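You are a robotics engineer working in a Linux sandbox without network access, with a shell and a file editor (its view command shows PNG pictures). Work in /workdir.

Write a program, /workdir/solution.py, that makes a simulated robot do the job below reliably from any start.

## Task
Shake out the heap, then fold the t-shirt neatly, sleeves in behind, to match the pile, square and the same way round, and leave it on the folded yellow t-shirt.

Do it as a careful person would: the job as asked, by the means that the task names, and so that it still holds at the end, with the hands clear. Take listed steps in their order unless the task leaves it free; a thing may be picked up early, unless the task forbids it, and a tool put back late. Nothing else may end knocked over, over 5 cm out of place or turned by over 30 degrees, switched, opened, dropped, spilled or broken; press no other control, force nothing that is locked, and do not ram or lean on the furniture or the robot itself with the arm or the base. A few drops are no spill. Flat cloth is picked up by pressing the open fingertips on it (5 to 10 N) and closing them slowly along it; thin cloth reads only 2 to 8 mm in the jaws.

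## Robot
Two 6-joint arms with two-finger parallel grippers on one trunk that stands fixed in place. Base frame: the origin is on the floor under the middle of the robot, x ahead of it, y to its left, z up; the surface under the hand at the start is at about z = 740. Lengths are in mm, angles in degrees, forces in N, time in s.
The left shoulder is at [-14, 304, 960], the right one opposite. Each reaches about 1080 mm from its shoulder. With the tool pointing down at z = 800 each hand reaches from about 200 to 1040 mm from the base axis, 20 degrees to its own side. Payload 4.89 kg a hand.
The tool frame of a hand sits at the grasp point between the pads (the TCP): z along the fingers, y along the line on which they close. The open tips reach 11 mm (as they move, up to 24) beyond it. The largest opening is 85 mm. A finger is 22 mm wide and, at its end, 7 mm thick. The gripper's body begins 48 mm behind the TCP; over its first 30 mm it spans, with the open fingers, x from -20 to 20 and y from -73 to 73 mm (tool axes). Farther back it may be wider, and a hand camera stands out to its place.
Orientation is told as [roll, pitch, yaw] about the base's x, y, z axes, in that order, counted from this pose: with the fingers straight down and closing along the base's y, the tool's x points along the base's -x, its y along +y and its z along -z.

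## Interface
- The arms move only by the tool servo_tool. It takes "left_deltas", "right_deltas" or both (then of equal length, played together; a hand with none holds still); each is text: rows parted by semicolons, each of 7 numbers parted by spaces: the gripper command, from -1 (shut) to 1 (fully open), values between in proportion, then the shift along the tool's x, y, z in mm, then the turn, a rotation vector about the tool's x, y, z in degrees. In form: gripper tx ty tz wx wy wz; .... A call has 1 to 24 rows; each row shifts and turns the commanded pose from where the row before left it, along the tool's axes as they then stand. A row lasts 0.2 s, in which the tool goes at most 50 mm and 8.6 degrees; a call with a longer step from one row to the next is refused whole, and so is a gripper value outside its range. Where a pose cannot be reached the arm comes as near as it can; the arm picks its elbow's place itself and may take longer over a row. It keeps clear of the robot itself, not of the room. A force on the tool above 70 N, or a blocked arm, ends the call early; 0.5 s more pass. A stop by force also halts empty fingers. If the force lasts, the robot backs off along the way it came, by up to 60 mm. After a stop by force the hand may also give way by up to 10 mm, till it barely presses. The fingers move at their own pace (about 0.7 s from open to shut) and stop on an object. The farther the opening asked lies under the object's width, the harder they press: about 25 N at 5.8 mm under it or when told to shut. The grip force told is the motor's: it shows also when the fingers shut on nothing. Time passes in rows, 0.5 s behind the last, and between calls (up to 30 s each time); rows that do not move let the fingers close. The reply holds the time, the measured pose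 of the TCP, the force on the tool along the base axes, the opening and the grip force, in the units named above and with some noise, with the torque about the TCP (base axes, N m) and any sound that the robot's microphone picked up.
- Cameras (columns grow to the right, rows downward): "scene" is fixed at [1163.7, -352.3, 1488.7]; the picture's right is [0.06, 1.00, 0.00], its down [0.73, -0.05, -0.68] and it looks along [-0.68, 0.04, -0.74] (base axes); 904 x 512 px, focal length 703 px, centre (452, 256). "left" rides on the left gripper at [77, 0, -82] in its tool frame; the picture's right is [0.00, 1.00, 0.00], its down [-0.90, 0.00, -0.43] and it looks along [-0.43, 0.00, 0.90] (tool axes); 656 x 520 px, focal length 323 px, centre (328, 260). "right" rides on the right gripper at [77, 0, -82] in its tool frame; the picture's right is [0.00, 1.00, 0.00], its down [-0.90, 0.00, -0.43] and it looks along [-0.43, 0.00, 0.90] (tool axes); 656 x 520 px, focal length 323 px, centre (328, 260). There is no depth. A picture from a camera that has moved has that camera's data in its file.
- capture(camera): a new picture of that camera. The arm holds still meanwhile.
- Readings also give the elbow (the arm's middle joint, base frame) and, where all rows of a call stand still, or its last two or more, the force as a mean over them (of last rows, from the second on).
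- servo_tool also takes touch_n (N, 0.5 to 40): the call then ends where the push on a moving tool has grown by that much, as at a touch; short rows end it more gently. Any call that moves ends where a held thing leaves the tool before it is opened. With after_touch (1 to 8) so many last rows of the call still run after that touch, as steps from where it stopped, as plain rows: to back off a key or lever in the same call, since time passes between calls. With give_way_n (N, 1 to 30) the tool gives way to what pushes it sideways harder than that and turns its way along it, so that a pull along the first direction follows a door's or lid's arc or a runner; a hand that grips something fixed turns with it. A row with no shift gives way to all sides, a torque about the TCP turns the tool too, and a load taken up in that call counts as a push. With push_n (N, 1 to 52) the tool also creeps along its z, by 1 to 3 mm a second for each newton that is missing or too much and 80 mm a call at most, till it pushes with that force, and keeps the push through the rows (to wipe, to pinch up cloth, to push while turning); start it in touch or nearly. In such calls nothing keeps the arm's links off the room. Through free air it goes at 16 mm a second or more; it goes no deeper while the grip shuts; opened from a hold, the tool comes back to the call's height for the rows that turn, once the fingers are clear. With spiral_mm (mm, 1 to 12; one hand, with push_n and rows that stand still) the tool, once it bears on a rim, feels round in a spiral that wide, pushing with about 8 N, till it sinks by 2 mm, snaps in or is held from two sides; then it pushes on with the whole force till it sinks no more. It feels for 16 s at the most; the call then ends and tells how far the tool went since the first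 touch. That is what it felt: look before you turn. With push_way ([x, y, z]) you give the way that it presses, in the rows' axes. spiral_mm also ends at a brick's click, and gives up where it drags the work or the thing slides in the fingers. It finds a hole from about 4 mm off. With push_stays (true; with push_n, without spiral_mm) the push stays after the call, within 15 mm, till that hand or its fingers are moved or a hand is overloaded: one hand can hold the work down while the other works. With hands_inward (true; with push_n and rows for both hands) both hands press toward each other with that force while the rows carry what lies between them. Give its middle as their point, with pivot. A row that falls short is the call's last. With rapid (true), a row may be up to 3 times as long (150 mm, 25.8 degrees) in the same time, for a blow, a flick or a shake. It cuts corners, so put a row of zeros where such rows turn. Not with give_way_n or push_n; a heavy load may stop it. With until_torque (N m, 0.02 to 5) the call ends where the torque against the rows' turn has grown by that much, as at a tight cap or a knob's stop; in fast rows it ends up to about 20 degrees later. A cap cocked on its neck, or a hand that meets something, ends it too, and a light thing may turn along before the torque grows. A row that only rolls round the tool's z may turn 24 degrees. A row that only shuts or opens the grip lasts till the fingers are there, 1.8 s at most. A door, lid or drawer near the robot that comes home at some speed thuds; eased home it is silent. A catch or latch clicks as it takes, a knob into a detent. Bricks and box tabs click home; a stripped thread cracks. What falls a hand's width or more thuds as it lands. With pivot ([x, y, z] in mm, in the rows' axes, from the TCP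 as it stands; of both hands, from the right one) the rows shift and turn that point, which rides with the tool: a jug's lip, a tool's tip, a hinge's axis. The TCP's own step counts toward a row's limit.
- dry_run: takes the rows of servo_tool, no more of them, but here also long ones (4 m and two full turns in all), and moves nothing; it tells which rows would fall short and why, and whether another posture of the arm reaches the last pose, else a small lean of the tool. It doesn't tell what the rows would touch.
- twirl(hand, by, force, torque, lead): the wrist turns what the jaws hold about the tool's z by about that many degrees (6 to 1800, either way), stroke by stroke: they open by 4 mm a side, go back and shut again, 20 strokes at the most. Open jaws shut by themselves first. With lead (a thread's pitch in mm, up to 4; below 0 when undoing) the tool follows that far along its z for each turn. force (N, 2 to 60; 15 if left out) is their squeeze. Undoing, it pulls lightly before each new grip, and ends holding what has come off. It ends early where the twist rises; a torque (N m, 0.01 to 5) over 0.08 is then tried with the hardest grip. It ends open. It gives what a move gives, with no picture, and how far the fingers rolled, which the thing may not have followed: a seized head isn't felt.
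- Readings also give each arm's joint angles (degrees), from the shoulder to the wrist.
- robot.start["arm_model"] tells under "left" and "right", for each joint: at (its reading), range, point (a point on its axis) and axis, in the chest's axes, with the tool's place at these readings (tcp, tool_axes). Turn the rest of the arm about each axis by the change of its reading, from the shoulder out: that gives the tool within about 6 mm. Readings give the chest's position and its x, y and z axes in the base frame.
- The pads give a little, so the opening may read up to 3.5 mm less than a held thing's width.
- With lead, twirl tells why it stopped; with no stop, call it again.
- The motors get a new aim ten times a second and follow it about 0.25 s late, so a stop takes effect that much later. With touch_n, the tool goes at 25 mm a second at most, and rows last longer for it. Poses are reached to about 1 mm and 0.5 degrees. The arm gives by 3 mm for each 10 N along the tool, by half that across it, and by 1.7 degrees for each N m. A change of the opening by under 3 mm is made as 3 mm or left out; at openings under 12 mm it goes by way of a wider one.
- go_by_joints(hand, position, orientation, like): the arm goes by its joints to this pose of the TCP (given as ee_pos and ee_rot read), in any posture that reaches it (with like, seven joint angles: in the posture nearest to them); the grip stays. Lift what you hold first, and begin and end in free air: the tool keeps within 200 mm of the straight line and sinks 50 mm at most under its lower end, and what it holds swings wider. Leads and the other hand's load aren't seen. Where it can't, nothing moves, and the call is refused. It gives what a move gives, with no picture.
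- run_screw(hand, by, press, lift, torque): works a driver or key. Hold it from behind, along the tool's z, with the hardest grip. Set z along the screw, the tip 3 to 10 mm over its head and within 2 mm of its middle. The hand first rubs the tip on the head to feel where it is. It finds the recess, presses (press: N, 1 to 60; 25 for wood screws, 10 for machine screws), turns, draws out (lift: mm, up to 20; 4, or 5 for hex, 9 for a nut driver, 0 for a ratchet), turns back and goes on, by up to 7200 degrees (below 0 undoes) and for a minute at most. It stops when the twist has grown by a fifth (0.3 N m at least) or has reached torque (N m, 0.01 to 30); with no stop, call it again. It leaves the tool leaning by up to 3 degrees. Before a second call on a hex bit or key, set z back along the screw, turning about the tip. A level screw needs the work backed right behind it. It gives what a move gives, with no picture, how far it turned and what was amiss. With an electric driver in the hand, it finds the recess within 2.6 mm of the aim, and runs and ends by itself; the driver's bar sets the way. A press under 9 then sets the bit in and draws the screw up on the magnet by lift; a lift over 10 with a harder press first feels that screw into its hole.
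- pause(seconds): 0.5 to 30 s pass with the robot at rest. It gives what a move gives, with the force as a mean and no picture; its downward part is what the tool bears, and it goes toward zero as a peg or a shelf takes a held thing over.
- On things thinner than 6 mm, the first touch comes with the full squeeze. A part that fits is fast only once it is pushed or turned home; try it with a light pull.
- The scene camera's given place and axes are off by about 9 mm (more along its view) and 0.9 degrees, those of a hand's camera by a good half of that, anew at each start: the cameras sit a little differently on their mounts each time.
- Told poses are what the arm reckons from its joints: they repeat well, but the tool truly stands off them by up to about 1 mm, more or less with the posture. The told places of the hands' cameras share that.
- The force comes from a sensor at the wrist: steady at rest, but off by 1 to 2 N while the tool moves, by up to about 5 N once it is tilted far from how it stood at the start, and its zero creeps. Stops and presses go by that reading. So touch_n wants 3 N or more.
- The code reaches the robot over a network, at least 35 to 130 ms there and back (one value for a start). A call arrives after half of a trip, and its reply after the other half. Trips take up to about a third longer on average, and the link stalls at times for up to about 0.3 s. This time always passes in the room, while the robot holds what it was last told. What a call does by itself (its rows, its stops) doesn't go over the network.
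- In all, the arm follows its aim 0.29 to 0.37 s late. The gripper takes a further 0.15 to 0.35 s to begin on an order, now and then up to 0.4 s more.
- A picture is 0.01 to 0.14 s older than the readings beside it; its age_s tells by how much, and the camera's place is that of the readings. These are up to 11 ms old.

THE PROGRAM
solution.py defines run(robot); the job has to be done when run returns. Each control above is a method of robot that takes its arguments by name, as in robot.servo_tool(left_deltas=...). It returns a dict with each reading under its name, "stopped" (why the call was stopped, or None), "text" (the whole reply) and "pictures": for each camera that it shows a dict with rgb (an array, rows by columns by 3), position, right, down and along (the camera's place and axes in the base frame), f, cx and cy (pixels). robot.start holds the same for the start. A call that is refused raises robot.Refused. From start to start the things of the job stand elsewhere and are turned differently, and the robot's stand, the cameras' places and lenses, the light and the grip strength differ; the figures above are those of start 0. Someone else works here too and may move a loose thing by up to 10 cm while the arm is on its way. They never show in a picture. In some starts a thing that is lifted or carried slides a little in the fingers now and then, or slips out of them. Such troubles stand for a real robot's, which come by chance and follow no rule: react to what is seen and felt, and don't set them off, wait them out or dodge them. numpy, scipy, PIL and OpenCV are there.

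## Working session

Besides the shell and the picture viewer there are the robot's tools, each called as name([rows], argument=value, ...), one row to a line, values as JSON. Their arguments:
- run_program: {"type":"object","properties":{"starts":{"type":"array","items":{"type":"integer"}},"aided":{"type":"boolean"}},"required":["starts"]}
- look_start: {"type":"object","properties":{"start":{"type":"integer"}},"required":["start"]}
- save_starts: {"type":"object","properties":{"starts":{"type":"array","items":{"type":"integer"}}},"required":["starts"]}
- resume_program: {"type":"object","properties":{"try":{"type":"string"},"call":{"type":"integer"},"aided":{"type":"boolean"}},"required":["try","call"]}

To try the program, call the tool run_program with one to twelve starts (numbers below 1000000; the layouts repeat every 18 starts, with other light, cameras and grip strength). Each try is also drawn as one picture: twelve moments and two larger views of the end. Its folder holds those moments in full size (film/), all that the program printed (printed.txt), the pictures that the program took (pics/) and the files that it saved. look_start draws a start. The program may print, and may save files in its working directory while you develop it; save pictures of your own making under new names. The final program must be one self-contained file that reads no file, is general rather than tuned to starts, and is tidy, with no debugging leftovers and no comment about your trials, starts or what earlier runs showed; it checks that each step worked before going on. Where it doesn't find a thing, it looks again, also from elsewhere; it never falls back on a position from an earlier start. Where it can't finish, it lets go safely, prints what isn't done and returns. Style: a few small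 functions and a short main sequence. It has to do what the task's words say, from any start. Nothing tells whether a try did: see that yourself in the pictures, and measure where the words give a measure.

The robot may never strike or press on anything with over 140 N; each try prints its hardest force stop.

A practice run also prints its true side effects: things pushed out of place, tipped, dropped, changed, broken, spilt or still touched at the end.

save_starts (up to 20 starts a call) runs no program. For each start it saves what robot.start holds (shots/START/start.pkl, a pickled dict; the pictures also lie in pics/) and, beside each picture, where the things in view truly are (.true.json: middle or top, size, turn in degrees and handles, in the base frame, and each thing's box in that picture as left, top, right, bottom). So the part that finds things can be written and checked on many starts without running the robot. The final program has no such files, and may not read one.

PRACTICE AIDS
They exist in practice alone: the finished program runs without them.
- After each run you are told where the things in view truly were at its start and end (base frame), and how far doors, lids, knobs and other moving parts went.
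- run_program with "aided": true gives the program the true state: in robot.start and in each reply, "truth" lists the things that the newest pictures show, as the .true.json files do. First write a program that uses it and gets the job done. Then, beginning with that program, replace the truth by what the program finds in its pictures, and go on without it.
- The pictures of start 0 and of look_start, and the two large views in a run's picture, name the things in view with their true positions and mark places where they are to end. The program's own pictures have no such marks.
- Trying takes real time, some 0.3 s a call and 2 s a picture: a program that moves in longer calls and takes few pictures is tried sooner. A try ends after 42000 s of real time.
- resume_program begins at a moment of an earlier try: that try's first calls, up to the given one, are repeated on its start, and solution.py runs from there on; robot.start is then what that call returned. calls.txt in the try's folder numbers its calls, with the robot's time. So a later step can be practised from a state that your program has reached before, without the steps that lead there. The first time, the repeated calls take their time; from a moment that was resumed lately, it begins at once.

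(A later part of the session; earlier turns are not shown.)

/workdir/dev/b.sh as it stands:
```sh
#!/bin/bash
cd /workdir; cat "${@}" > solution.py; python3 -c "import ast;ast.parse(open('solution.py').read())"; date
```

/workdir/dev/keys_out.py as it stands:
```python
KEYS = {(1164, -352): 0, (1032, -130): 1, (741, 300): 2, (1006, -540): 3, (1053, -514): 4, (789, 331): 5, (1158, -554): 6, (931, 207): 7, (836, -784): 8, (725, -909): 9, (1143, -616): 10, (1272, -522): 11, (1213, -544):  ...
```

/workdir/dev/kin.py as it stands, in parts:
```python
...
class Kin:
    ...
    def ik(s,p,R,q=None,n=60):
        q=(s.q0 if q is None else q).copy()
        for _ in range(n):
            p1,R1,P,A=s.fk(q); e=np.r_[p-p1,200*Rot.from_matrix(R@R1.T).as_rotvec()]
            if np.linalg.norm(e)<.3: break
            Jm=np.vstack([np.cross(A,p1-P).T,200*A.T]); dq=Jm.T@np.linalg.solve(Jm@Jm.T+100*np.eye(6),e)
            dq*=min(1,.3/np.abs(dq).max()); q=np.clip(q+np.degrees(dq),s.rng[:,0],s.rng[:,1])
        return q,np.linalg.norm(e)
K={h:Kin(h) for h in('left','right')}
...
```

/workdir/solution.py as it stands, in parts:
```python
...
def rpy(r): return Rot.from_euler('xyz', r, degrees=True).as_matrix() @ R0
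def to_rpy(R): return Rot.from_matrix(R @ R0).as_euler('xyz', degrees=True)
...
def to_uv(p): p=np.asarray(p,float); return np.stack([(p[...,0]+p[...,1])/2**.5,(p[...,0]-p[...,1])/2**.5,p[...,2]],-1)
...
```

```bash
cd /workdir; cat > dev/core.py <<'E'
import cv2
import numpy as np
from scipy import ndimage
from scipy.optimize import least_squares
from scipy.spatial.transform import Rotation

HANDS = ("left", "right")
DOWN = np.diag([-1.0, 1.0, -1.0])
UP = np.array([0.0, 0.0, 1.0])
OPEN, SHUT = 85.0, 0.0


class Trouble(Exception):
    """A step did not work."""


def unit(v):
    v = np.asarray(v, float)
    return v / max(np.linalg.norm(v), 1e-9)


def heading(v):
    return float(np.degrees(np.arctan2(v[1], v[0])))


def way(angle):
    return np.array([np.cos(np.radians(angle)), np.sin(np.radians(angle))])


def wrap(angle, period=360.0):
    return (angle + period / 2) % period - period / 2


def at(xy, z):
    return np.array([xy[0], xy[1], z], float)


def turn_z(angle):
    return Rotation.from_euler("z", angle, degrees=True).as_matrix()


def tool(yaw, tilt=0.0, toward=None):
    """Fingers down and turned by yaw, then their tips swung by tilt toward a heading."""
    c, s = way(yaw if toward is None else toward)
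    swing = Rotation.from_rotvec(tilt * np.array([s, -c, 0.0]), degrees=True).as_matrix()
    return swing @ turn_z(yaw) @ DOWN


def tip_reach(opening):
    """How far the fingertips stand beyond the TCP at this opening."""
    return 57.15 * np.sqrt(1 - ((opening / 2 - 5.1) / 57.15) ** 2) - 32.6


class View:
    """A picture with its camera's pose."""

    def __init__(self, rgb, origin, axes, f, centre):
        self.rgb, self.origin, self.axes, self.f, self.centre = rgb, origin, axes, f, centre

    def project(self, points):
        local = (np.asarray(points, float) - self.origin) @ self.axes
        return self.centre + self.f * local[..., :2] / np.maximum(local[..., 2:], 1.0)

    def rays(self, pixels):
        flat = (np.asarray(pixels, float) - self.centre) / self.f
        return np.concatenate([flat, np.ones_like(flat[..., :1])], -1) @ self.axes.T

    def on_level(self, pixels, z):
        rays = self.rays(pixels)
        return (self.origin + rays * (z - self.origin[2]) / np.minimum(rays[..., 2:], -1e-3))[..., :2]


class Arms:
    """The robot, seen in the table's frame: x from its near edge inward, y to the left, z up from its top."""

    def __init__(self, robot):
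        self.robot, self.state = robot, dict(robot.start)
        self.origin, self.axes = np.zeros(3), np.eye(3)
        self.opening = {h: (self.width(h) if self.width(h) > 15 else SHUT) for h in HANDS}
        self.mount = {h: np.zeros(6) for h in HANDS}

    def local(self, point):
        return (np.asarray(point, float) - self.origin) @ self.axes

    def pos(self, hand):
        return self.local(self.state[hand + "_ee_pos"])

    def rot(self, hand):
        return self.axes.T @ Rotation.from_euler("xyz", self.state[hand + "_ee_rot"], degrees=True).as_matrix() @ DOWN

    def force(self, hand):
        return np.asarray(self.state[hand + "_contact_force"], float) @ self.axes

    def width(self, hand):
        return float(self.state[hand + "_grip_width"])

    def base(self, hand):
        return self.local(np.add(self.robot.start["chest position"], ARM_BASE[hand]))

    def look(self, camera):
        reply = self.robot.capture(camera=camera)
        self.state.update(reply)
        return self.view(reply["pictures"][camera], camera)

    def view(self, picture, camera):
        axes = self.axes.T @ np.array([picture["right"], picture["down"], picture["along"]], float).T
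        error = self.mount.get(camera, np.zeros(6))
        return View(picture["rgb"], self.local(picture["position"]) + axes @ error[:3],
                    axes @ Rotation.from_rotvec(error[3:], degrees=True).as_matrix(),
                    picture["f"], np.array([picture["cx"], picture["cy"]]) - 0.5)

    def go(self, *stops, step=45.0, **options):
        """Play straight legs. A stop maps a hand to (position, rotation, opening); None keeps what was."""
        hands = [h for h in HANDS if any(h in stop for stop in stops)]
        now = {h: (self.pos(h), self.rot(h), self.opening[h]) for h in hands}
        rows = {h: [] for h in hands}
        rapid = max(stop.get("step", step) for stop in stops) > 49
        for stop in stops:
            goal = {h: [old if new is None else new for new, old in zip((*stop.get(h, ()), None, None, None), now[h])]
                    for h in hands}
            shift = {h: goal[h][0] - now[h][0] for h in hands}
            spin = {h: Rotation.from_matrix(now[h][1].T @ goal[h][1]).as_rotvec(degrees=True) for h in hands}
            pace = stop.get("step", step)
            need = max(max(np.linalg.norm(shift[h]) / pace, np.linalg.norm(spin[h]) / max(8.0, pace / 6.0)) for h in hands)
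            count = max(stop.get("rows", 1), int(np.ceil(need)))
            for h in hands:
                for k in range(count):
                    axes = now[h][1] @ Rotation.from_rotvec(spin[h] * k / count, degrees=True).as_matrix()
                    grip = np.clip(goal[h][2] / 42.5 - 1, -1, 1)
                    rows[h].append(" ".join("%.3f" % x for x in (grip, *(shift[h] @ axes / count), *(spin[h] / count))))
                self.opening[h] = goal[h][2]
            now = goal
        if rapid:
            options["rapid"] = True
        for first in range(0, len(rows[hands[0]]), 24):
            reply = self.robot.servo_tool(**{h + "_deltas": "; ".join(rows[h][first:first + 24]) for h in hands}, **options)
            self.state.update(reply)
            if reply["stopped"]:
                return reply["stopped"]
        return None

    def move(self, hand, position=None, rotation=None, opening=None, **options):
        return self.go({hand: (position, rotation, opening)}, **options)

    def lean(self, hand, point, least=0.0):
        """The least outward tilt of the fingers with which the arm reaches this point."""
        offset = np.asarray(point, float) - self.base(hand)
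        out = np.sqrt(max(offset[:2] @ offset[:2] - WRIST_SIDE ** 2, 0.0))
        tilts = np.arange(least, 90.0)
        c, s = np.cos(np.radians(tilts)), np.sin(np.radians(tilts))
        span = np.hypot(out - WRIST_DROP * s - WRIST_OUT * c, offset[2] + WRIST_DROP * c - WRIST_OUT * s)
        fits = np.flatnonzero(span <= ARM_SPAN)
        return float(tilts[fits[0]]) if len(fits) else None

    def outward(self, hand, point):
        return heading(np.asarray(point)[:2] - self.base(hand)[:2])

    def facing(self, hand, point, least=0.0):
        """The tool turned and tilted outward, as the arm reaches this point best."""
        tilt = self.lean(hand, point, least)
        return tool(self.outward(hand, point), 62.0 if tilt is None else tilt)


ARM_BASE = {"left": (60.0, 420.0, 0.0), "right": (60.0, -420.0, 0.0)}
ARM_SPAN, WRIST_SIDE, WRIST_OUT, WRIST_DROP = 798.0, 127.0, 100.0, 242.0


# ---------------------------------------------------------------- seeing
CELL = 2.0
MAP_CORNER = np.array([-80.0, -380.0])
MAP_POINTS = MAP_CORNER + CELL * np.stack(np.meshgrid(np.arange(410), np.arange(540), indexing="ij"), -1)


def to_cells(points):
    return (np.asarray(points, float) - MAP_CORNER) / CELL


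def from_cells(cells):
    return np.asarray(cells, float) * CELL + MAP_CORNER


def colours(view):
    """Per pixel: is it yellow cloth, is it the teal print, is it dark."""
    r, g, b = np.moveaxis(cv2.GaussianBlur(view.rgb.astype(np.float32), (0, 0), 0.7), -1, 0) + 1
    yellow = (b < 0.66 * g) & (g > 0.62 * r) & (g < 0.97 * r) & (r > 30)
    teal = (r < 0.80 * g) & (b > 0.70 * g) & (g > 45)
    dark = (np.maximum(r, g) < 75) & ~yellow & ~teal
    return yellow, teal, dark


def flatten(view, image, z=4.0):
    """An image of this view as it lies on the map, at height z."""
    pixels = view.project(np.dstack([MAP_POINTS, np.full(MAP_POINTS.shape[:2], z)])).astype(np.float32)
    return cv2.remap(image, pixels[..., 0], pixels[..., 1], cv2.INTER_LINEAR)


def fill(polygon):
    mask = np.zeros(MAP_POINTS.shape[:2], np.uint8)
    cv2.fillPoly(mask, [np.round(to_cells(polygon)[:, ::-1]).astype(np.int32)], 1)
    return mask > 0


def blobs(mask, least_area):
    """The connected parts of a map mask, largest first."""
    labels, count = ndimage.label(mask)
    sizes = np.bincount(labels.ravel())[1:] * CELL ** 2
    return [labels == k + 1 for k in np.argsort(-sizes) if sizes[k] >= least_area]


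def cloth_map(view, z=4.0):
    """Map masks of the yellow cloth (with its print) and of the print alone."""
    yellow, teal, _ = (flatten(view, m.astype(np.float32), z) > 0.5 for m in colours(view))
    cloth = ndimage.binary_opening(ndimage.binary_closing(yellow, iterations=2), iterations=2)
    cloth = ndimage.binary_fill_holes(cloth)
    return cloth, cloth & teal


def outline(mask):
    contour = max(cv2.findContours(mask.astype(np.uint8), cv2.RETR_EXTERNAL, cv2.CHAIN_APPROX_NONE)[0], key=len)
    return from_cells(contour[:, 0, ::-1])
E
cat > dev/dbg.py <<'E'


# ---- development only
import pickle, time
np.set_printoptions(precision=1, suppress=True)
T0 = time.time()
COUNT = [0]
def true_state(a):
    for t in a.state.get('truth', []):
        if 'printed' in t['name']:
            return t
def say(a, tag, truth=False):
    print('%-14s t=%.1f wall=%.0f' % (tag, a.state['clock'], time.time() - T0), *['| %s %s F%s w%.1f' % (h[0], np.round(a.pos(h)), a.force(h), a.width(h)) for h in HANDS])
    t = true_state(a)
    if truth and t:
        print('      TRUE hem', np.round(a.local(t['own_corners'][:2])).tolist(), 'slv', np.round(a.local(t['own_corners'][2:])).tolist(), 'neck', np.round(a.local(t['neck'])).tolist(), 'open', t['lies_open'], 'top', round(t['top_z'] - a.origin[2]), {k: v for k, v in t.items() if k not in ('name','box','centre','corners','own_corners','neck','lies_open','top_z')} or '')
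def keep(a, view, name, marks=(), z=4.0, lines=()):
    COUNT[0] += 1; name = 'k%03d_%02d_%s' % (a.state['clock'], COUNT[0], name); t = true_state(a)
    pickle.dump({'view': (view.rgb, view.origin, view.axes, view.f, view.centre), 'frame': (a.origin, a.axes), 'truth': a.state.get('truth'), 'pos': {h: a.pos(h) for h in HANDS}, 'rot': {h: a.rot(h) for h in HANDS}, 'clock': a.state['clock']}, open(name + '.pkl', 'wb'))
    im = flatten(view, view.rgb, z).copy()
    for l in lines: cv2.polylines(im, [np.round(to_cells(l)[:, ::-1]).astype(np.int32)], False, (0, 0, 255), 1)
    for m in marks: cv2.circle(im, tuple(int(x) for x in to_cells(m[:2])[::-1]), 4, (255, 0, 0), 1)
    if t:
        for p, c in zip([*t['own_corners'], t['neck']], [(0, 160, 0)] * 2 + [(255, 0, 255)] * 2 + [(0, 0, 0)]):
            cv2.drawMarker(im, tuple(int(x) for x in to_cells(a.local(p)[:2])[::-1]), c, cv2.MARKER_CROSS, 7)
    cv2.imwrite(name + '.png', im[::-1, ::-1, ::-1])
def fixed_frame(a):
    a.axes = turn_z(-45.0); a.origin = a.axes @ np.array([587.0, 0, 741.0])
def lane(robot):
    p = robot.start['pictures']['scene']['position']
    return min(KEYS.items(), key=lambda k: abs(k[0][0] - p[0]) + abs(k[0][1] - p[1]))[1]
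E
cat > dev/p1.py <<'E'


FAST = 100.0


def park_left(a):
    return (np.array([-130.0, 200.0, 260.0]), tool(-10, 25), OPEN)


def overview(a, centre=(330.0, -60.0), height=500.0):
    yaw = 90.0 if wrap(heading(-a.rot("right")[:, 0])) > 0 else -90.0
    spot = at(np.asarray(centre) + 62 * way(yaw), height)
    here = a.pos("right")
    a.go({"right": (here + UP * max(0, 130 - here[2]),)}, {"right": (spot, tool(yaw, -11), OPEN)}, step=FAST)
    return a.look("right")


def find_shirt(a, view, pile):
    cloth, _ = cloth_map(view)
    parts = blobs(cloth & ~pile & (MAP_POINTS[..., 0] > -60) & (MAP_POINTS[..., 0] < 700) & (MAP_POINTS[..., 1] > -330), 3000)
    return parts[0] if parts else None


def corner_of(mask, score):
    """The outline's point with the best score, and the way from it into the cloth."""
    edge = outline(mask)
    tip = edge[np.argmax(score(edge))]
    points = MAP_POINTS[mask]
    near = points[np.linalg.norm(points - tip, axis=1) < 35]
    return tip, unit(near.mean(0) - tip)


def grip_yaw(a, along):
    now = wrap(heading(-a.rot("right")[:, 0]))
    options = [y for y in wrap(along, 180) + np.array([-180, 0, 180]) if -125 <= y <= 115]
    return min(options, key=lambda y: abs(y - now))


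def pinch(a, hand, xy, rotation, opening=45.0, level=0.0, others={}):
    def pose(w, lift):
        low = 11 * abs(rotation[2, 0])
        return at(xy, level + low + lift) - rotation[:, 2] * tip_reach(w)
    a.go({hand: (pose(opening, 70), rotation, opening), "step": FAST, **others}, {hand: (pose(opening, 14),), "step": 30})
    a.move(hand, pose(opening, -8), step=5, touch_n=5)
    say(a, 'touch')
    here = a.pos(hand)
    a.go(*[{hand: (here - UP * dz, None, w)} for w, dz in ((opening * 0.66, 0.3), (opening * 0.33, 0.0), (SHUT, 0.3), (SHUT, 0.0))])
    say(a, 'pinched')
    return a.width(hand)


def hang_and_trail(a, foot, toward, length=540.0):
    here = a.pos("right")
    top = at(foot, length + 30)
    turn = tool(0, 0) if False else None
    a.go({"right": (here + UP * 40,), "step": 25}, {"right": (at(here[:2] * 0.7 + top[:2] * 0.3, 380),), "step": 70}, {"right": (top + UP * 40,), "step": 70},
         {"right": (top - UP * 20,), "step": 140}, {"right": (top + UP * 100,), "step": 140}, {"right": (top - UP * 20,), "step": 140}, {"right": (top + UP * 100,), "step": 140}, {"right": (top,), "step": 50})
    a.look("left"); say(a, 'hung', True)
    spot = at(foot + way(toward) * 10, 170)
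    a.go({"right": (at(foot + way(toward) * 200, length - 230),)},
         {"right": (at(foot + way(toward) * 440, 90),), "left": (spot, a.facing("left", spot, 20))})


def run(robot):
    a = Arms(robot); fixed_frame(a); L = lane(robot); print('lane', L)
    a.go({"left": park_left(a)}, step=FAST)
    view = overview(a, (270, 120), 520); keep(a, view, 'survey')
    parts = blobs(cloth_map(view)[0], 8000)
    pile = max(parts[:2], key=lambda m: MAP_POINTS[m][:, 1].mean())
    pile = ndimage.binary_dilation(pile, iterations=15) | (MAP_POINTS[..., 1] > 300)
    view = overview(a, (200, 0), 330)
    shirt = find_shirt(a, view, pile)
    anchor = MAP_POINTS[shirt].mean(0)
    foot, toward = np.array([85.0, 60.0]), -27.0
    for attempt in range(4):
        tip, inward = corner_of(shirt, lambda e: np.linalg.norm(e - anchor, axis=1))
        spot = tip + 14 * inward
        keep(a, view, 'pick', [tip, spot]); say(a, 'pick', True)
        pinch(a, "right", spot, tool(grip_yaw(a, heading(inward))), others={"left": park_left(a)})
        hang_and_trail(a, foot, toward)
        view = a.look("left"); say(a, 'trailed', True)
        tail = find_shirt(a, view, pile)
        if tail is not None:
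            tip, inward = corner_of(tail, lambda e: -(e - foot) @ way(toward))
            spot = tip + 14 * inward
            keep(a, view, 'tail', [tip, spot])
            short = (tip - foot) @ way(toward); tilt = a.lean("left", at(spot, 20))
            print('tail', tip, 'short by', short, 'tilt', tilt, 'inward', heading(inward))
            if short < 115 and tilt is not None and tilt < 42:
                out = a.outward("left", spot)
                yaw = out + np.clip(wrap(heading(inward) - out), -20, 20)
                pinch(a, "left", spot, tool(yaw, tilt + 3))
                break
        anchor = a.pos("right")[:2]
        a.go({"right": (at(anchor + way(toward) * 50, 40),), "left": park_left(a), "step": 70}, {"right": (None, None, 70), "rows": 1})
        view = overview(a)
        shirt = find_shirt(a, view, pile)
    else:
        return
    # diagonal
    s = 1 if L % 2 else -1
    l0, d = (np.array([50.0, -170.0]), way(-5)) if s > 0 else (np.array([70.0, 130.0]), way(-12))
    a.go({"left": (a.pos("left") + UP * 40,), "step": 25},
         {"left": (at(l0, 350), tool(-20, 62)), "right": (at(l0 + d * 400, 350),), "step": 60})
    say(a, 'lifted', True)
    a.move("right", at(l0 + d * 560, 350), step=8, touch_n=3)
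    span = np.linalg.norm(a.pos("right") - a.pos("left")) - 6
    a.look("scene"); say(a, 'taut %.0f' % span, True)
    l1, d1 = (np.array([60.0, 130.0]), way(-12)) if s > 0 else (np.array([50.0, -170.0]), way(-5))
    a.go({"left": (at(l0, 400),), "right": (at(l0 + d * span, 400),), "step": 100}, {"left": (at(l0, 320),), "right": (at(l0 + d * span, 320),), "step": 100},
         {"left": (at(l1, 45), tool(-20, 45)), "right": (at(l1 + d1 * span, 35),)})
    say(a, 'laid')
    a.go({"left": (None, None, 70), "right": (None, None, 70)})
    a.go({"left": (a.pos("left") + [-40, 0, 70],), "right": (a.pos("right") + [10, 0, 90],), "step": 45}, {"left": park_left(a), "right": (a.pos("right") + [-80, 0, 250],), "step": FAST})
    view = overview(a); keep(a, view, 'diag'); say(a, 'diag', True)
    view = overview(a, (330, -60), 400); keep(a, view, 'diag2'); say(a, 'diag2')
E
dev/b.sh dev/core.py dev/keys_out.py dev/dbg.py dev/p1.py
cat > dev/fake.py <<'E'
"""Kinematic stand-in for the robot: checks rows and reach, replays a fixed picture."""
import sys; exec(open('/workdir/dev/kin.py').read())
class Fake:
    class Refused(Exception): pass
    def __init__(s, start=0):
        s.start=pickle.load(open(f'/workdir/shots/{start}/start.pkl','rb')); s.st=dict(s.start)
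        s.q={h:np.array(s.start[h+'_joint angles'])[J] for h in K}; s.painter=None
    def pose(s,h): return np.array(s.st[h+'_ee_pos']),rpy(s.st[h+'_ee_rot'])
    def servo_tool(s,**kw):
        n=0; stopped=None
        for h in K:
            if h+'_deltas' not in kw: continue
            rows=[np.array(r.split(),float) for r in kw[h+'_deltas'].split(';')]; n=len(rows); assert n<=24
            p,R=s.pose(h); m=3 if kw.get('rapid') else 1; worst=0
            for r in rows:
                assert np.linalg.norm(r[1:4])<=50*m and np.linalg.norm(r[4:])<=8.6*m and abs(r[0])<=1,r
                p=p+R@r[1:4]; R=R@Rot.from_rotvec(r[4:],degrees=True).as_matrix(); s.q[h],e=K[h].ik(p,R,s.q[h]); 
                if e>3 or s.q[h][2]<8 or s.q[h][2]>152: print('  !! REACH',h,to_uv(p)[[1,0,2]]-[587,0,741],s.q[h],'err %.0f'%e)
            s.st[h+'_ee_pos']=list(p); s.st[h+'_ee_rot']=list(to_rpy(R)); s.st[h+'_grip_width']=max(3,(r[0]+1)*42.5); s.st[h+'_joint angles']=list(np.insert(s.q[h],2,0))
        s.st['clock']+=n*.2+.6
        return dict(s.st,stopped=stopped,pictures={})
    def pause(s,seconds): return dict(s.st,stopped=None,pictures={})
    def capture(s,camera):
        pic=dict(s.start['pictures'][camera])
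        if camera!='scene':
            p,R=s.pose(camera); pic.update(position=p+R@[77,0,-82],right=R@[0,1,0],down=R@[-.903,0,-.43],along=R@[-.43,0,.903])
            c,r=np.meshgrid(np.arange(656.),np.arange(520.)); d=pic['along']+(c[...,None]-328)/323*pic['right']+(r[...,None]-260)/323*pic['down']
            P=to_uv(pic['position']+d*((745-pic['position'][2])/np.minimum(d[...,2:],-1e-3))); x,y=P[...,1]-587,P[...,0]
            im=np.full((520,656,3),200,np.uint8); im[(abs(x-220)<115)&(abs(y-390)<95)]=(200,160,70); im[np.hypot((x-200)/1.3,y)<90]=(200,160,70); pic['rgb']=im
        return dict(s.st,stopped=None,pictures={camera:pic})
if __name__=='__main__':
    import os; os.makedirs('/tmp/fk',exist_ok=True); os.chdir('/tmp/fk'); g={}; exec(open('/workdir/solution.py').read(),g)
    for st in sys.argv[1:]: g['run'](Fake(int(st)))
E
python3 dev/fake.py 0 1 | cut -c1-200
```

```text
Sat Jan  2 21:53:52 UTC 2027
lane 0
pick           t=4.4 wall=0 | l [-130.  200.  260.] F[0. 0. 0.] w85.0 | r [200.  62. 330.] F[0. 0. 0.] w85.0
touch          t=8.2 wall=0 | l [-130.  200.  260.] F[0. 0. 0.] w85.0 | r [302.   7.  14.] F[0. 0. 0.] w45.0
pinched        t=9.6 wall=0 | l [-130.  200.  260.] F[0. 0. 0.] w85.0 | r [302.   7.  14.] F[0. 0. 0.] w3.0
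hung           t=13.6 wall=1 | l [-130.  200.  260.] F[0. 0. 0.] w85.0 | r [ 85.  60. 570.] F[0. 0. 0.] w3.0
trailed        t=17.4 wall=1 | l [ 94.  55. 170.] F[0. 0. 0.] w85.0 | r [ 477. -140.   90.] F[0. 0. 0.] w3.0
tail [90. 30.] short by 18.074747613128242 tilt 24.0 inward -24.51555126496572
touch          t=20.2 wall=1 | l [94. 28. 16.] F[0. 0. 0.] w45.0 | r [ 477. -140.   90.] F[0. 0. 0.] w3.0
pinched        t=21.6 wall=1 | l [94. 28. 16.] F[0. 0. 0.] w3.0 | r [ 477. -140.   90.] F[0. 0. 0.] w3.0
lifted         t=23.8 wall=1 | l [ 70. 130. 350.] F[0. 0. 0.] w3.0 | r [461.  47. 350.] F[0. 0. 0.] w3.0
  !! REACH right [543.2  29.4 350. ] [-34.4  63.3   2.   62.7  90.    5. ] err 25
  !! REACH right [550.7  27.8 350. ] [-34.7  66.    2.   60.3  89.9   4.7] err 72
  !! REACH right [558.1  26.2 350. ] [-34.9  68.2   2.   58.   89.8   4.5] err 112
  !! REACH right [565.6  24.7 350. ] [-35.1  70.2   2.   55.7  89.8   4.3] err 148
  !! REACH right [573.   23.1 350. ] [-35.3  72.    2.   53.4  89.7   4.1] err 183
  !! REACH right [580.5  21.5 350. ] [-35.6  73.8   2.   50.7  89.7   3.9] err 216
  !! REACH right [587.9  19.9 350. ] [-35.8  75.7   2.   47.6  89.6   3.8] err 252
  !! REACH right [595.4  18.3 350. ] [-36.   77.8   2.   43.3  89.5   3.6] err 293
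  !! REACH right [602.9  16.7 350. ] [-36.7  98.6   2.    1.4  88.8   3.8] err 555
  !! REACH right [610.3  15.1 350. ] [-36.3   4.3 149.9 -66.   93.4   8.7] err 802
  !! REACH right [617.8  13.6 350. ] [-40.9   3.8 150.  -66.   76.9   1.3] err 801
taut 554       t=28.6 wall=1 | l [ 70. 130. 350.] F[0. 0. 0.] w3.0 | r [618.  14. 350.] F[0. 0. 0.] w3.0
  !! REACH right [611.9  14.8 400. ] [-17.3   7.6 141.2 -66.  115.2 -31.8] err 800
  !! REACH right [611.9  14.8 320. ] [-30.6  12.6 146.5 -66.  116.6  25. ] err 781
  !! REACH right [610.9  -8.5 291.5] [-49.5   6.3 150.9 -66.   64.9   9.7] err 764
  !! REACH right [609.9 -31.8 263. ] [-33.3  12.5 147.3 -66.   97.5 -10.5] err 767
  !! REACH right [608.9 -55.1 234.5] [-42.3  12.7 149.8 -66.   87.8   1.5] err 755
  !! REACH right [607.9 -78.4 206. ] [-41.8  15.6 148.8 -66.   90.   -4.3] err 744
  !! REACH right [ 606.9 -101.7  177.5] [-43.7  18.2 148.4 -66.   89.8  -4.8] err 731
  !! REACH right [ 605.9 -125.   149. ] [-45.3  21.1 147.6 -66.   89.9  -6.3] err 719
  !! REACH right [ 604.9 -148.4  120.5] [-46.9  24.1 146.6 -66.   89.9  -7.8] err 707
  !! REACH right [ 603.9 -171.7   92. ] [-48.5  27.4 145.4 -66.   89.9  -9.3] err 696
  !! REACH right [ 602.9 -195.    63.5] [-50.1  30.7 144.1 -66.   89.9 -10.8] err 684
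  !! REACH right [ 601.9 -218.3   35. ] [-51.6  34.1 142.5 -66.   89.9 -12.4] err 674
laid           t=31.6 wall=1 | l [  50. -170.   45.] F[0. 0. 0.] w3.0 | r [ 602. -218.   35.] F[0. 0. 0.] w3.0
  !! REACH right [ 601.9 -218.3   35. ] [-51.7  34.1 142.5 -66.   90.  -12.3] err 674
  !! REACH right [ 605.2 -218.3   65. ] [-51.6  30.6 144.  -66.   90.  -12.3] err 685
  !! REACH right [ 608.6 -218.3   95. ] [-51.6  27.1 145.5 -66.   90.  -12.3] err 697
  !! REACH right [ 611.9 -218.3  125. ] [-51.6  23.7 146.7 -66.   90.  -12.3] err 709
  !! REACH right [ 593.9 -218.3  157. ] [-51.7  18.  150.7 -66.   90.  -12.4] err 719
  !! REACH right [ 575.9 -218.3  189. ] [-51.8  12.2 154.5 -66.   90.  -12.6] err 730
  !! REACH right [ 557.9 -218.3  221. ] [-52.    6.1 158.3 -66.   90.  -12.7] err 743
  !! REACH right [ 539.9 -218.3  253. ] [-52.2  -0.2 162.  -66.   90.1 -12.7] err 757
  !! REACH right [ 521.9 -218.3  285. ] [-52.6  -5.5 164.  -66.   89.6 -12.3] err 767
  !! REACH right [ 521.9 -218.3  285. ] [-52.4  -5.4 164.  -66.   89.7 -12.6] err 767
  !! REACH right [ 489.9 -181.6  320.8] [-15.8   6.1 146.8 -66.  134.4 -78.8] err 696
  !! REACH right [ 457.9 -144.9  356.7] [-170.   -89.3  107.3  151.6 -108.7   17.2] err 501
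  !! REACH right [ 425.9 -108.1  392.5] [-170.   -84.8   72.7  172.1  -85.8  -23.4] err 344
  !! REACH right [394.  -71.4 428.3] [-170.   -79.5   65.7  171.5  -84.4  -32.1] err 286
  !! REACH right [362.  -34.7 464.2] [-170.   -73.9   58.1  170.5  -82.9  -40.9] err 229
  !! REACH right [330.   2. 500.] [-170.   -68.1   49.9  168.9  -81.5  -49.7] err 171
diag           t=36.6 wall=1 | l [-130.  200.  260.] F[0. 0. 0.] w85.0 | r [330.   2. 500.] F[0. 0. 0.] w85.0
  !! REACH right [330.   2. 500.] [-170.   -68.1   49.9  168.9  -81.5  -49.7] err 171
  !! REACH right [330.   2. 400.] [-170.   -83.2   69.1  173.1  -81.5  -49.7] err 171
diag2          t=37.6 wall=1 | l [-130.  200.  260.] F[0. 0. 0.] w85.0 | r [330.   2. 400.] F[0. 0. 0.] w85.0
lane 1
pick           t=4.4 wall=2 | l [-130.  200.  260.] F[0. 0. 0.] w85.0 | r [200.  62. 330.] F[0. 0. 0.] w85.0
touch          t=8.2 wall=2 | l [-130.  200.  260.] F[0. 0. 0.] w85.0 | r [302.   7.  14.] F[0. 0. 0.] w45.0
pinched        t=9.6 wall=2 | l [-130.  200.  260.] F[0. 0. 0.] w85.0 | r [302.   7.  14.] F[0. 0. 0.] w3.0
hung           t=13.6 wall=2 | l [-130.  200.  260.] F[0. 0. 0.] w85.0 | r [ 85.  60. 570.] F[0. 0. 0.] w3.0
trailed        t=17.4 wall=2 | l [ 94.  55. 170.] F[0. 0. 0.] w85.0 | r [ 477. -140.   90.] F[0. 0. 0.] w3.0
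tail [90. 30.] short by 18.074747613128242 tilt 24.0 inward -24.51555126496572
touch          t=20.2 wall=2 | l [94. 28. 16.] F[0. 0. 0.] w45.0 | r [ 477. -140.   90.] F[0. 0. 0.] w3.0
pinched        t=21.6 wall=2 | l [94. 28. 16.] F[0. 0. 0.] w3.0 | r [ 477. -140.   90.] F[0. 0. 0.] w3.0
lifted         t=23.8 wall=2 | l [  50. -170.  350.] F[0. 0. 0.] w3.0 | r [ 448. -205.  350.] F[0. 0. 0.] w3.0
  !! REACH right [ 592.7 -217.5  350. ] [-51.7  63.7   2.   62.3  90.  -12.3] err 32
  !! REACH right [ 600.3 -218.2  350. ] [-51.7  66.7   2.   59.6  89.9 -12.3] err 85
  !! REACH right [ 607.9 -218.8  350. ] [-51.7  69.1   2.   57.   89.8 -12.3] err 129
taut 554       t=28.6 wall=2 | l [  50. -170.  350.] F[0. 0. 0.] w3.0 | r [ 608. -219.  350.] F[0. 0. 0.] w3.0
  !! REACH right [ 601.9 -218.3  400. ] [-51.8  71.9   2.   43.4  89.6 -12.3] err 245
  !! REACH right [ 601.9 -218.3  320. ] [-51.6  61.9   6.6  68.5  90.  -12.2] err 0
laid           t=31.6 wall=2 | l [ 60. 130.  45.] F[0. 0. 0.] w3.0 | r [602.  15.  35.] F[0. 0. 0.] w3.0
diag           t=36.2 wall=2 | l [-130.  200.  260.] F[0. 0. 0.] w85.0 | r [330.   2. 500.] F[0. 0. 0.] w85.0
diag2          t=37.4 wall=2 | l [-130.  200.  260.] F[0. 0. 0.] w85.0 | r [330.   2. 400.] F[0. 0. 0.] w85.0
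```

```bash
cd /workdir; python3 - <<'E'
s=open('dev/p1.py').read()
i=s.index("    # diagonal"); j=s.index("    say(a, 'laid')")
s=s[:i]+'''    # diagonal
    l0, l1, d = np.array([30.0, -150.0]), np.array([55.0, 140.0]), way(-12)
    if L % 2 == 0:
        l0, l1 = l1, l0
    yaw = heading(-a.rot("right")[:, 0])
    def far(xy, z):
        return (at(xy, z), tool(yaw, a.lean("right", at(xy, z)), a.outward("right", xy)))
    a.go({"left": (a.pos("left") + UP * 40,), "step": 25},
         {"left": (at(l0, 350), tool(-20, 62)), "right": (at(l0 + d * 400, 350), far(l0 + d * 530, 400)[1]), "step": 60})
    say(a, 'lifted', True)
    a.move("right", at(l0 + d * 540, 350), step=8, touch_n=3)
    span = np.linalg.norm(a.pos("right") - a.pos("left")) - 6
    a.look("scene"); say(a, 'taut %.0f' % span, True)
    a.go({"left": (at(l0, 400),), "right": (at(l0 + d * span, 400),), "step": 100}, {"left": (at(l0, 320),), "right": (at(l0 + d * span, 320),), "step": 100},
         {"left": (at(l1, 45), tool(-20, 45)), "right": far(l1 + d * span, 35)})
'''+s[j:]
s=s.replace('''    turn = tool(0, 0) if False else None
''','').replace('''{"right": (top + UP * 40,), "step": 70}''','''{"right": (top + UP * 40, tool(toward)), "step": 70}''').replace('''top[:2] * 0.3, 380),)''','''top[:2] * 0.3, 380), tool((toward + heading(-a.rot("right")[:, 0])) / 2))''')
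open('dev/p1.py','w').write(s)
E
dev/b.sh dev/core.py dev/keys_out.py dev/dbg.py dev/p1.py; python3 dev/fake.py 0 1 | grep -c REACH;  python3 dev/fake.py 0 1 | grep REACH | head
```

```text
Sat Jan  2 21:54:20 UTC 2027
0
```

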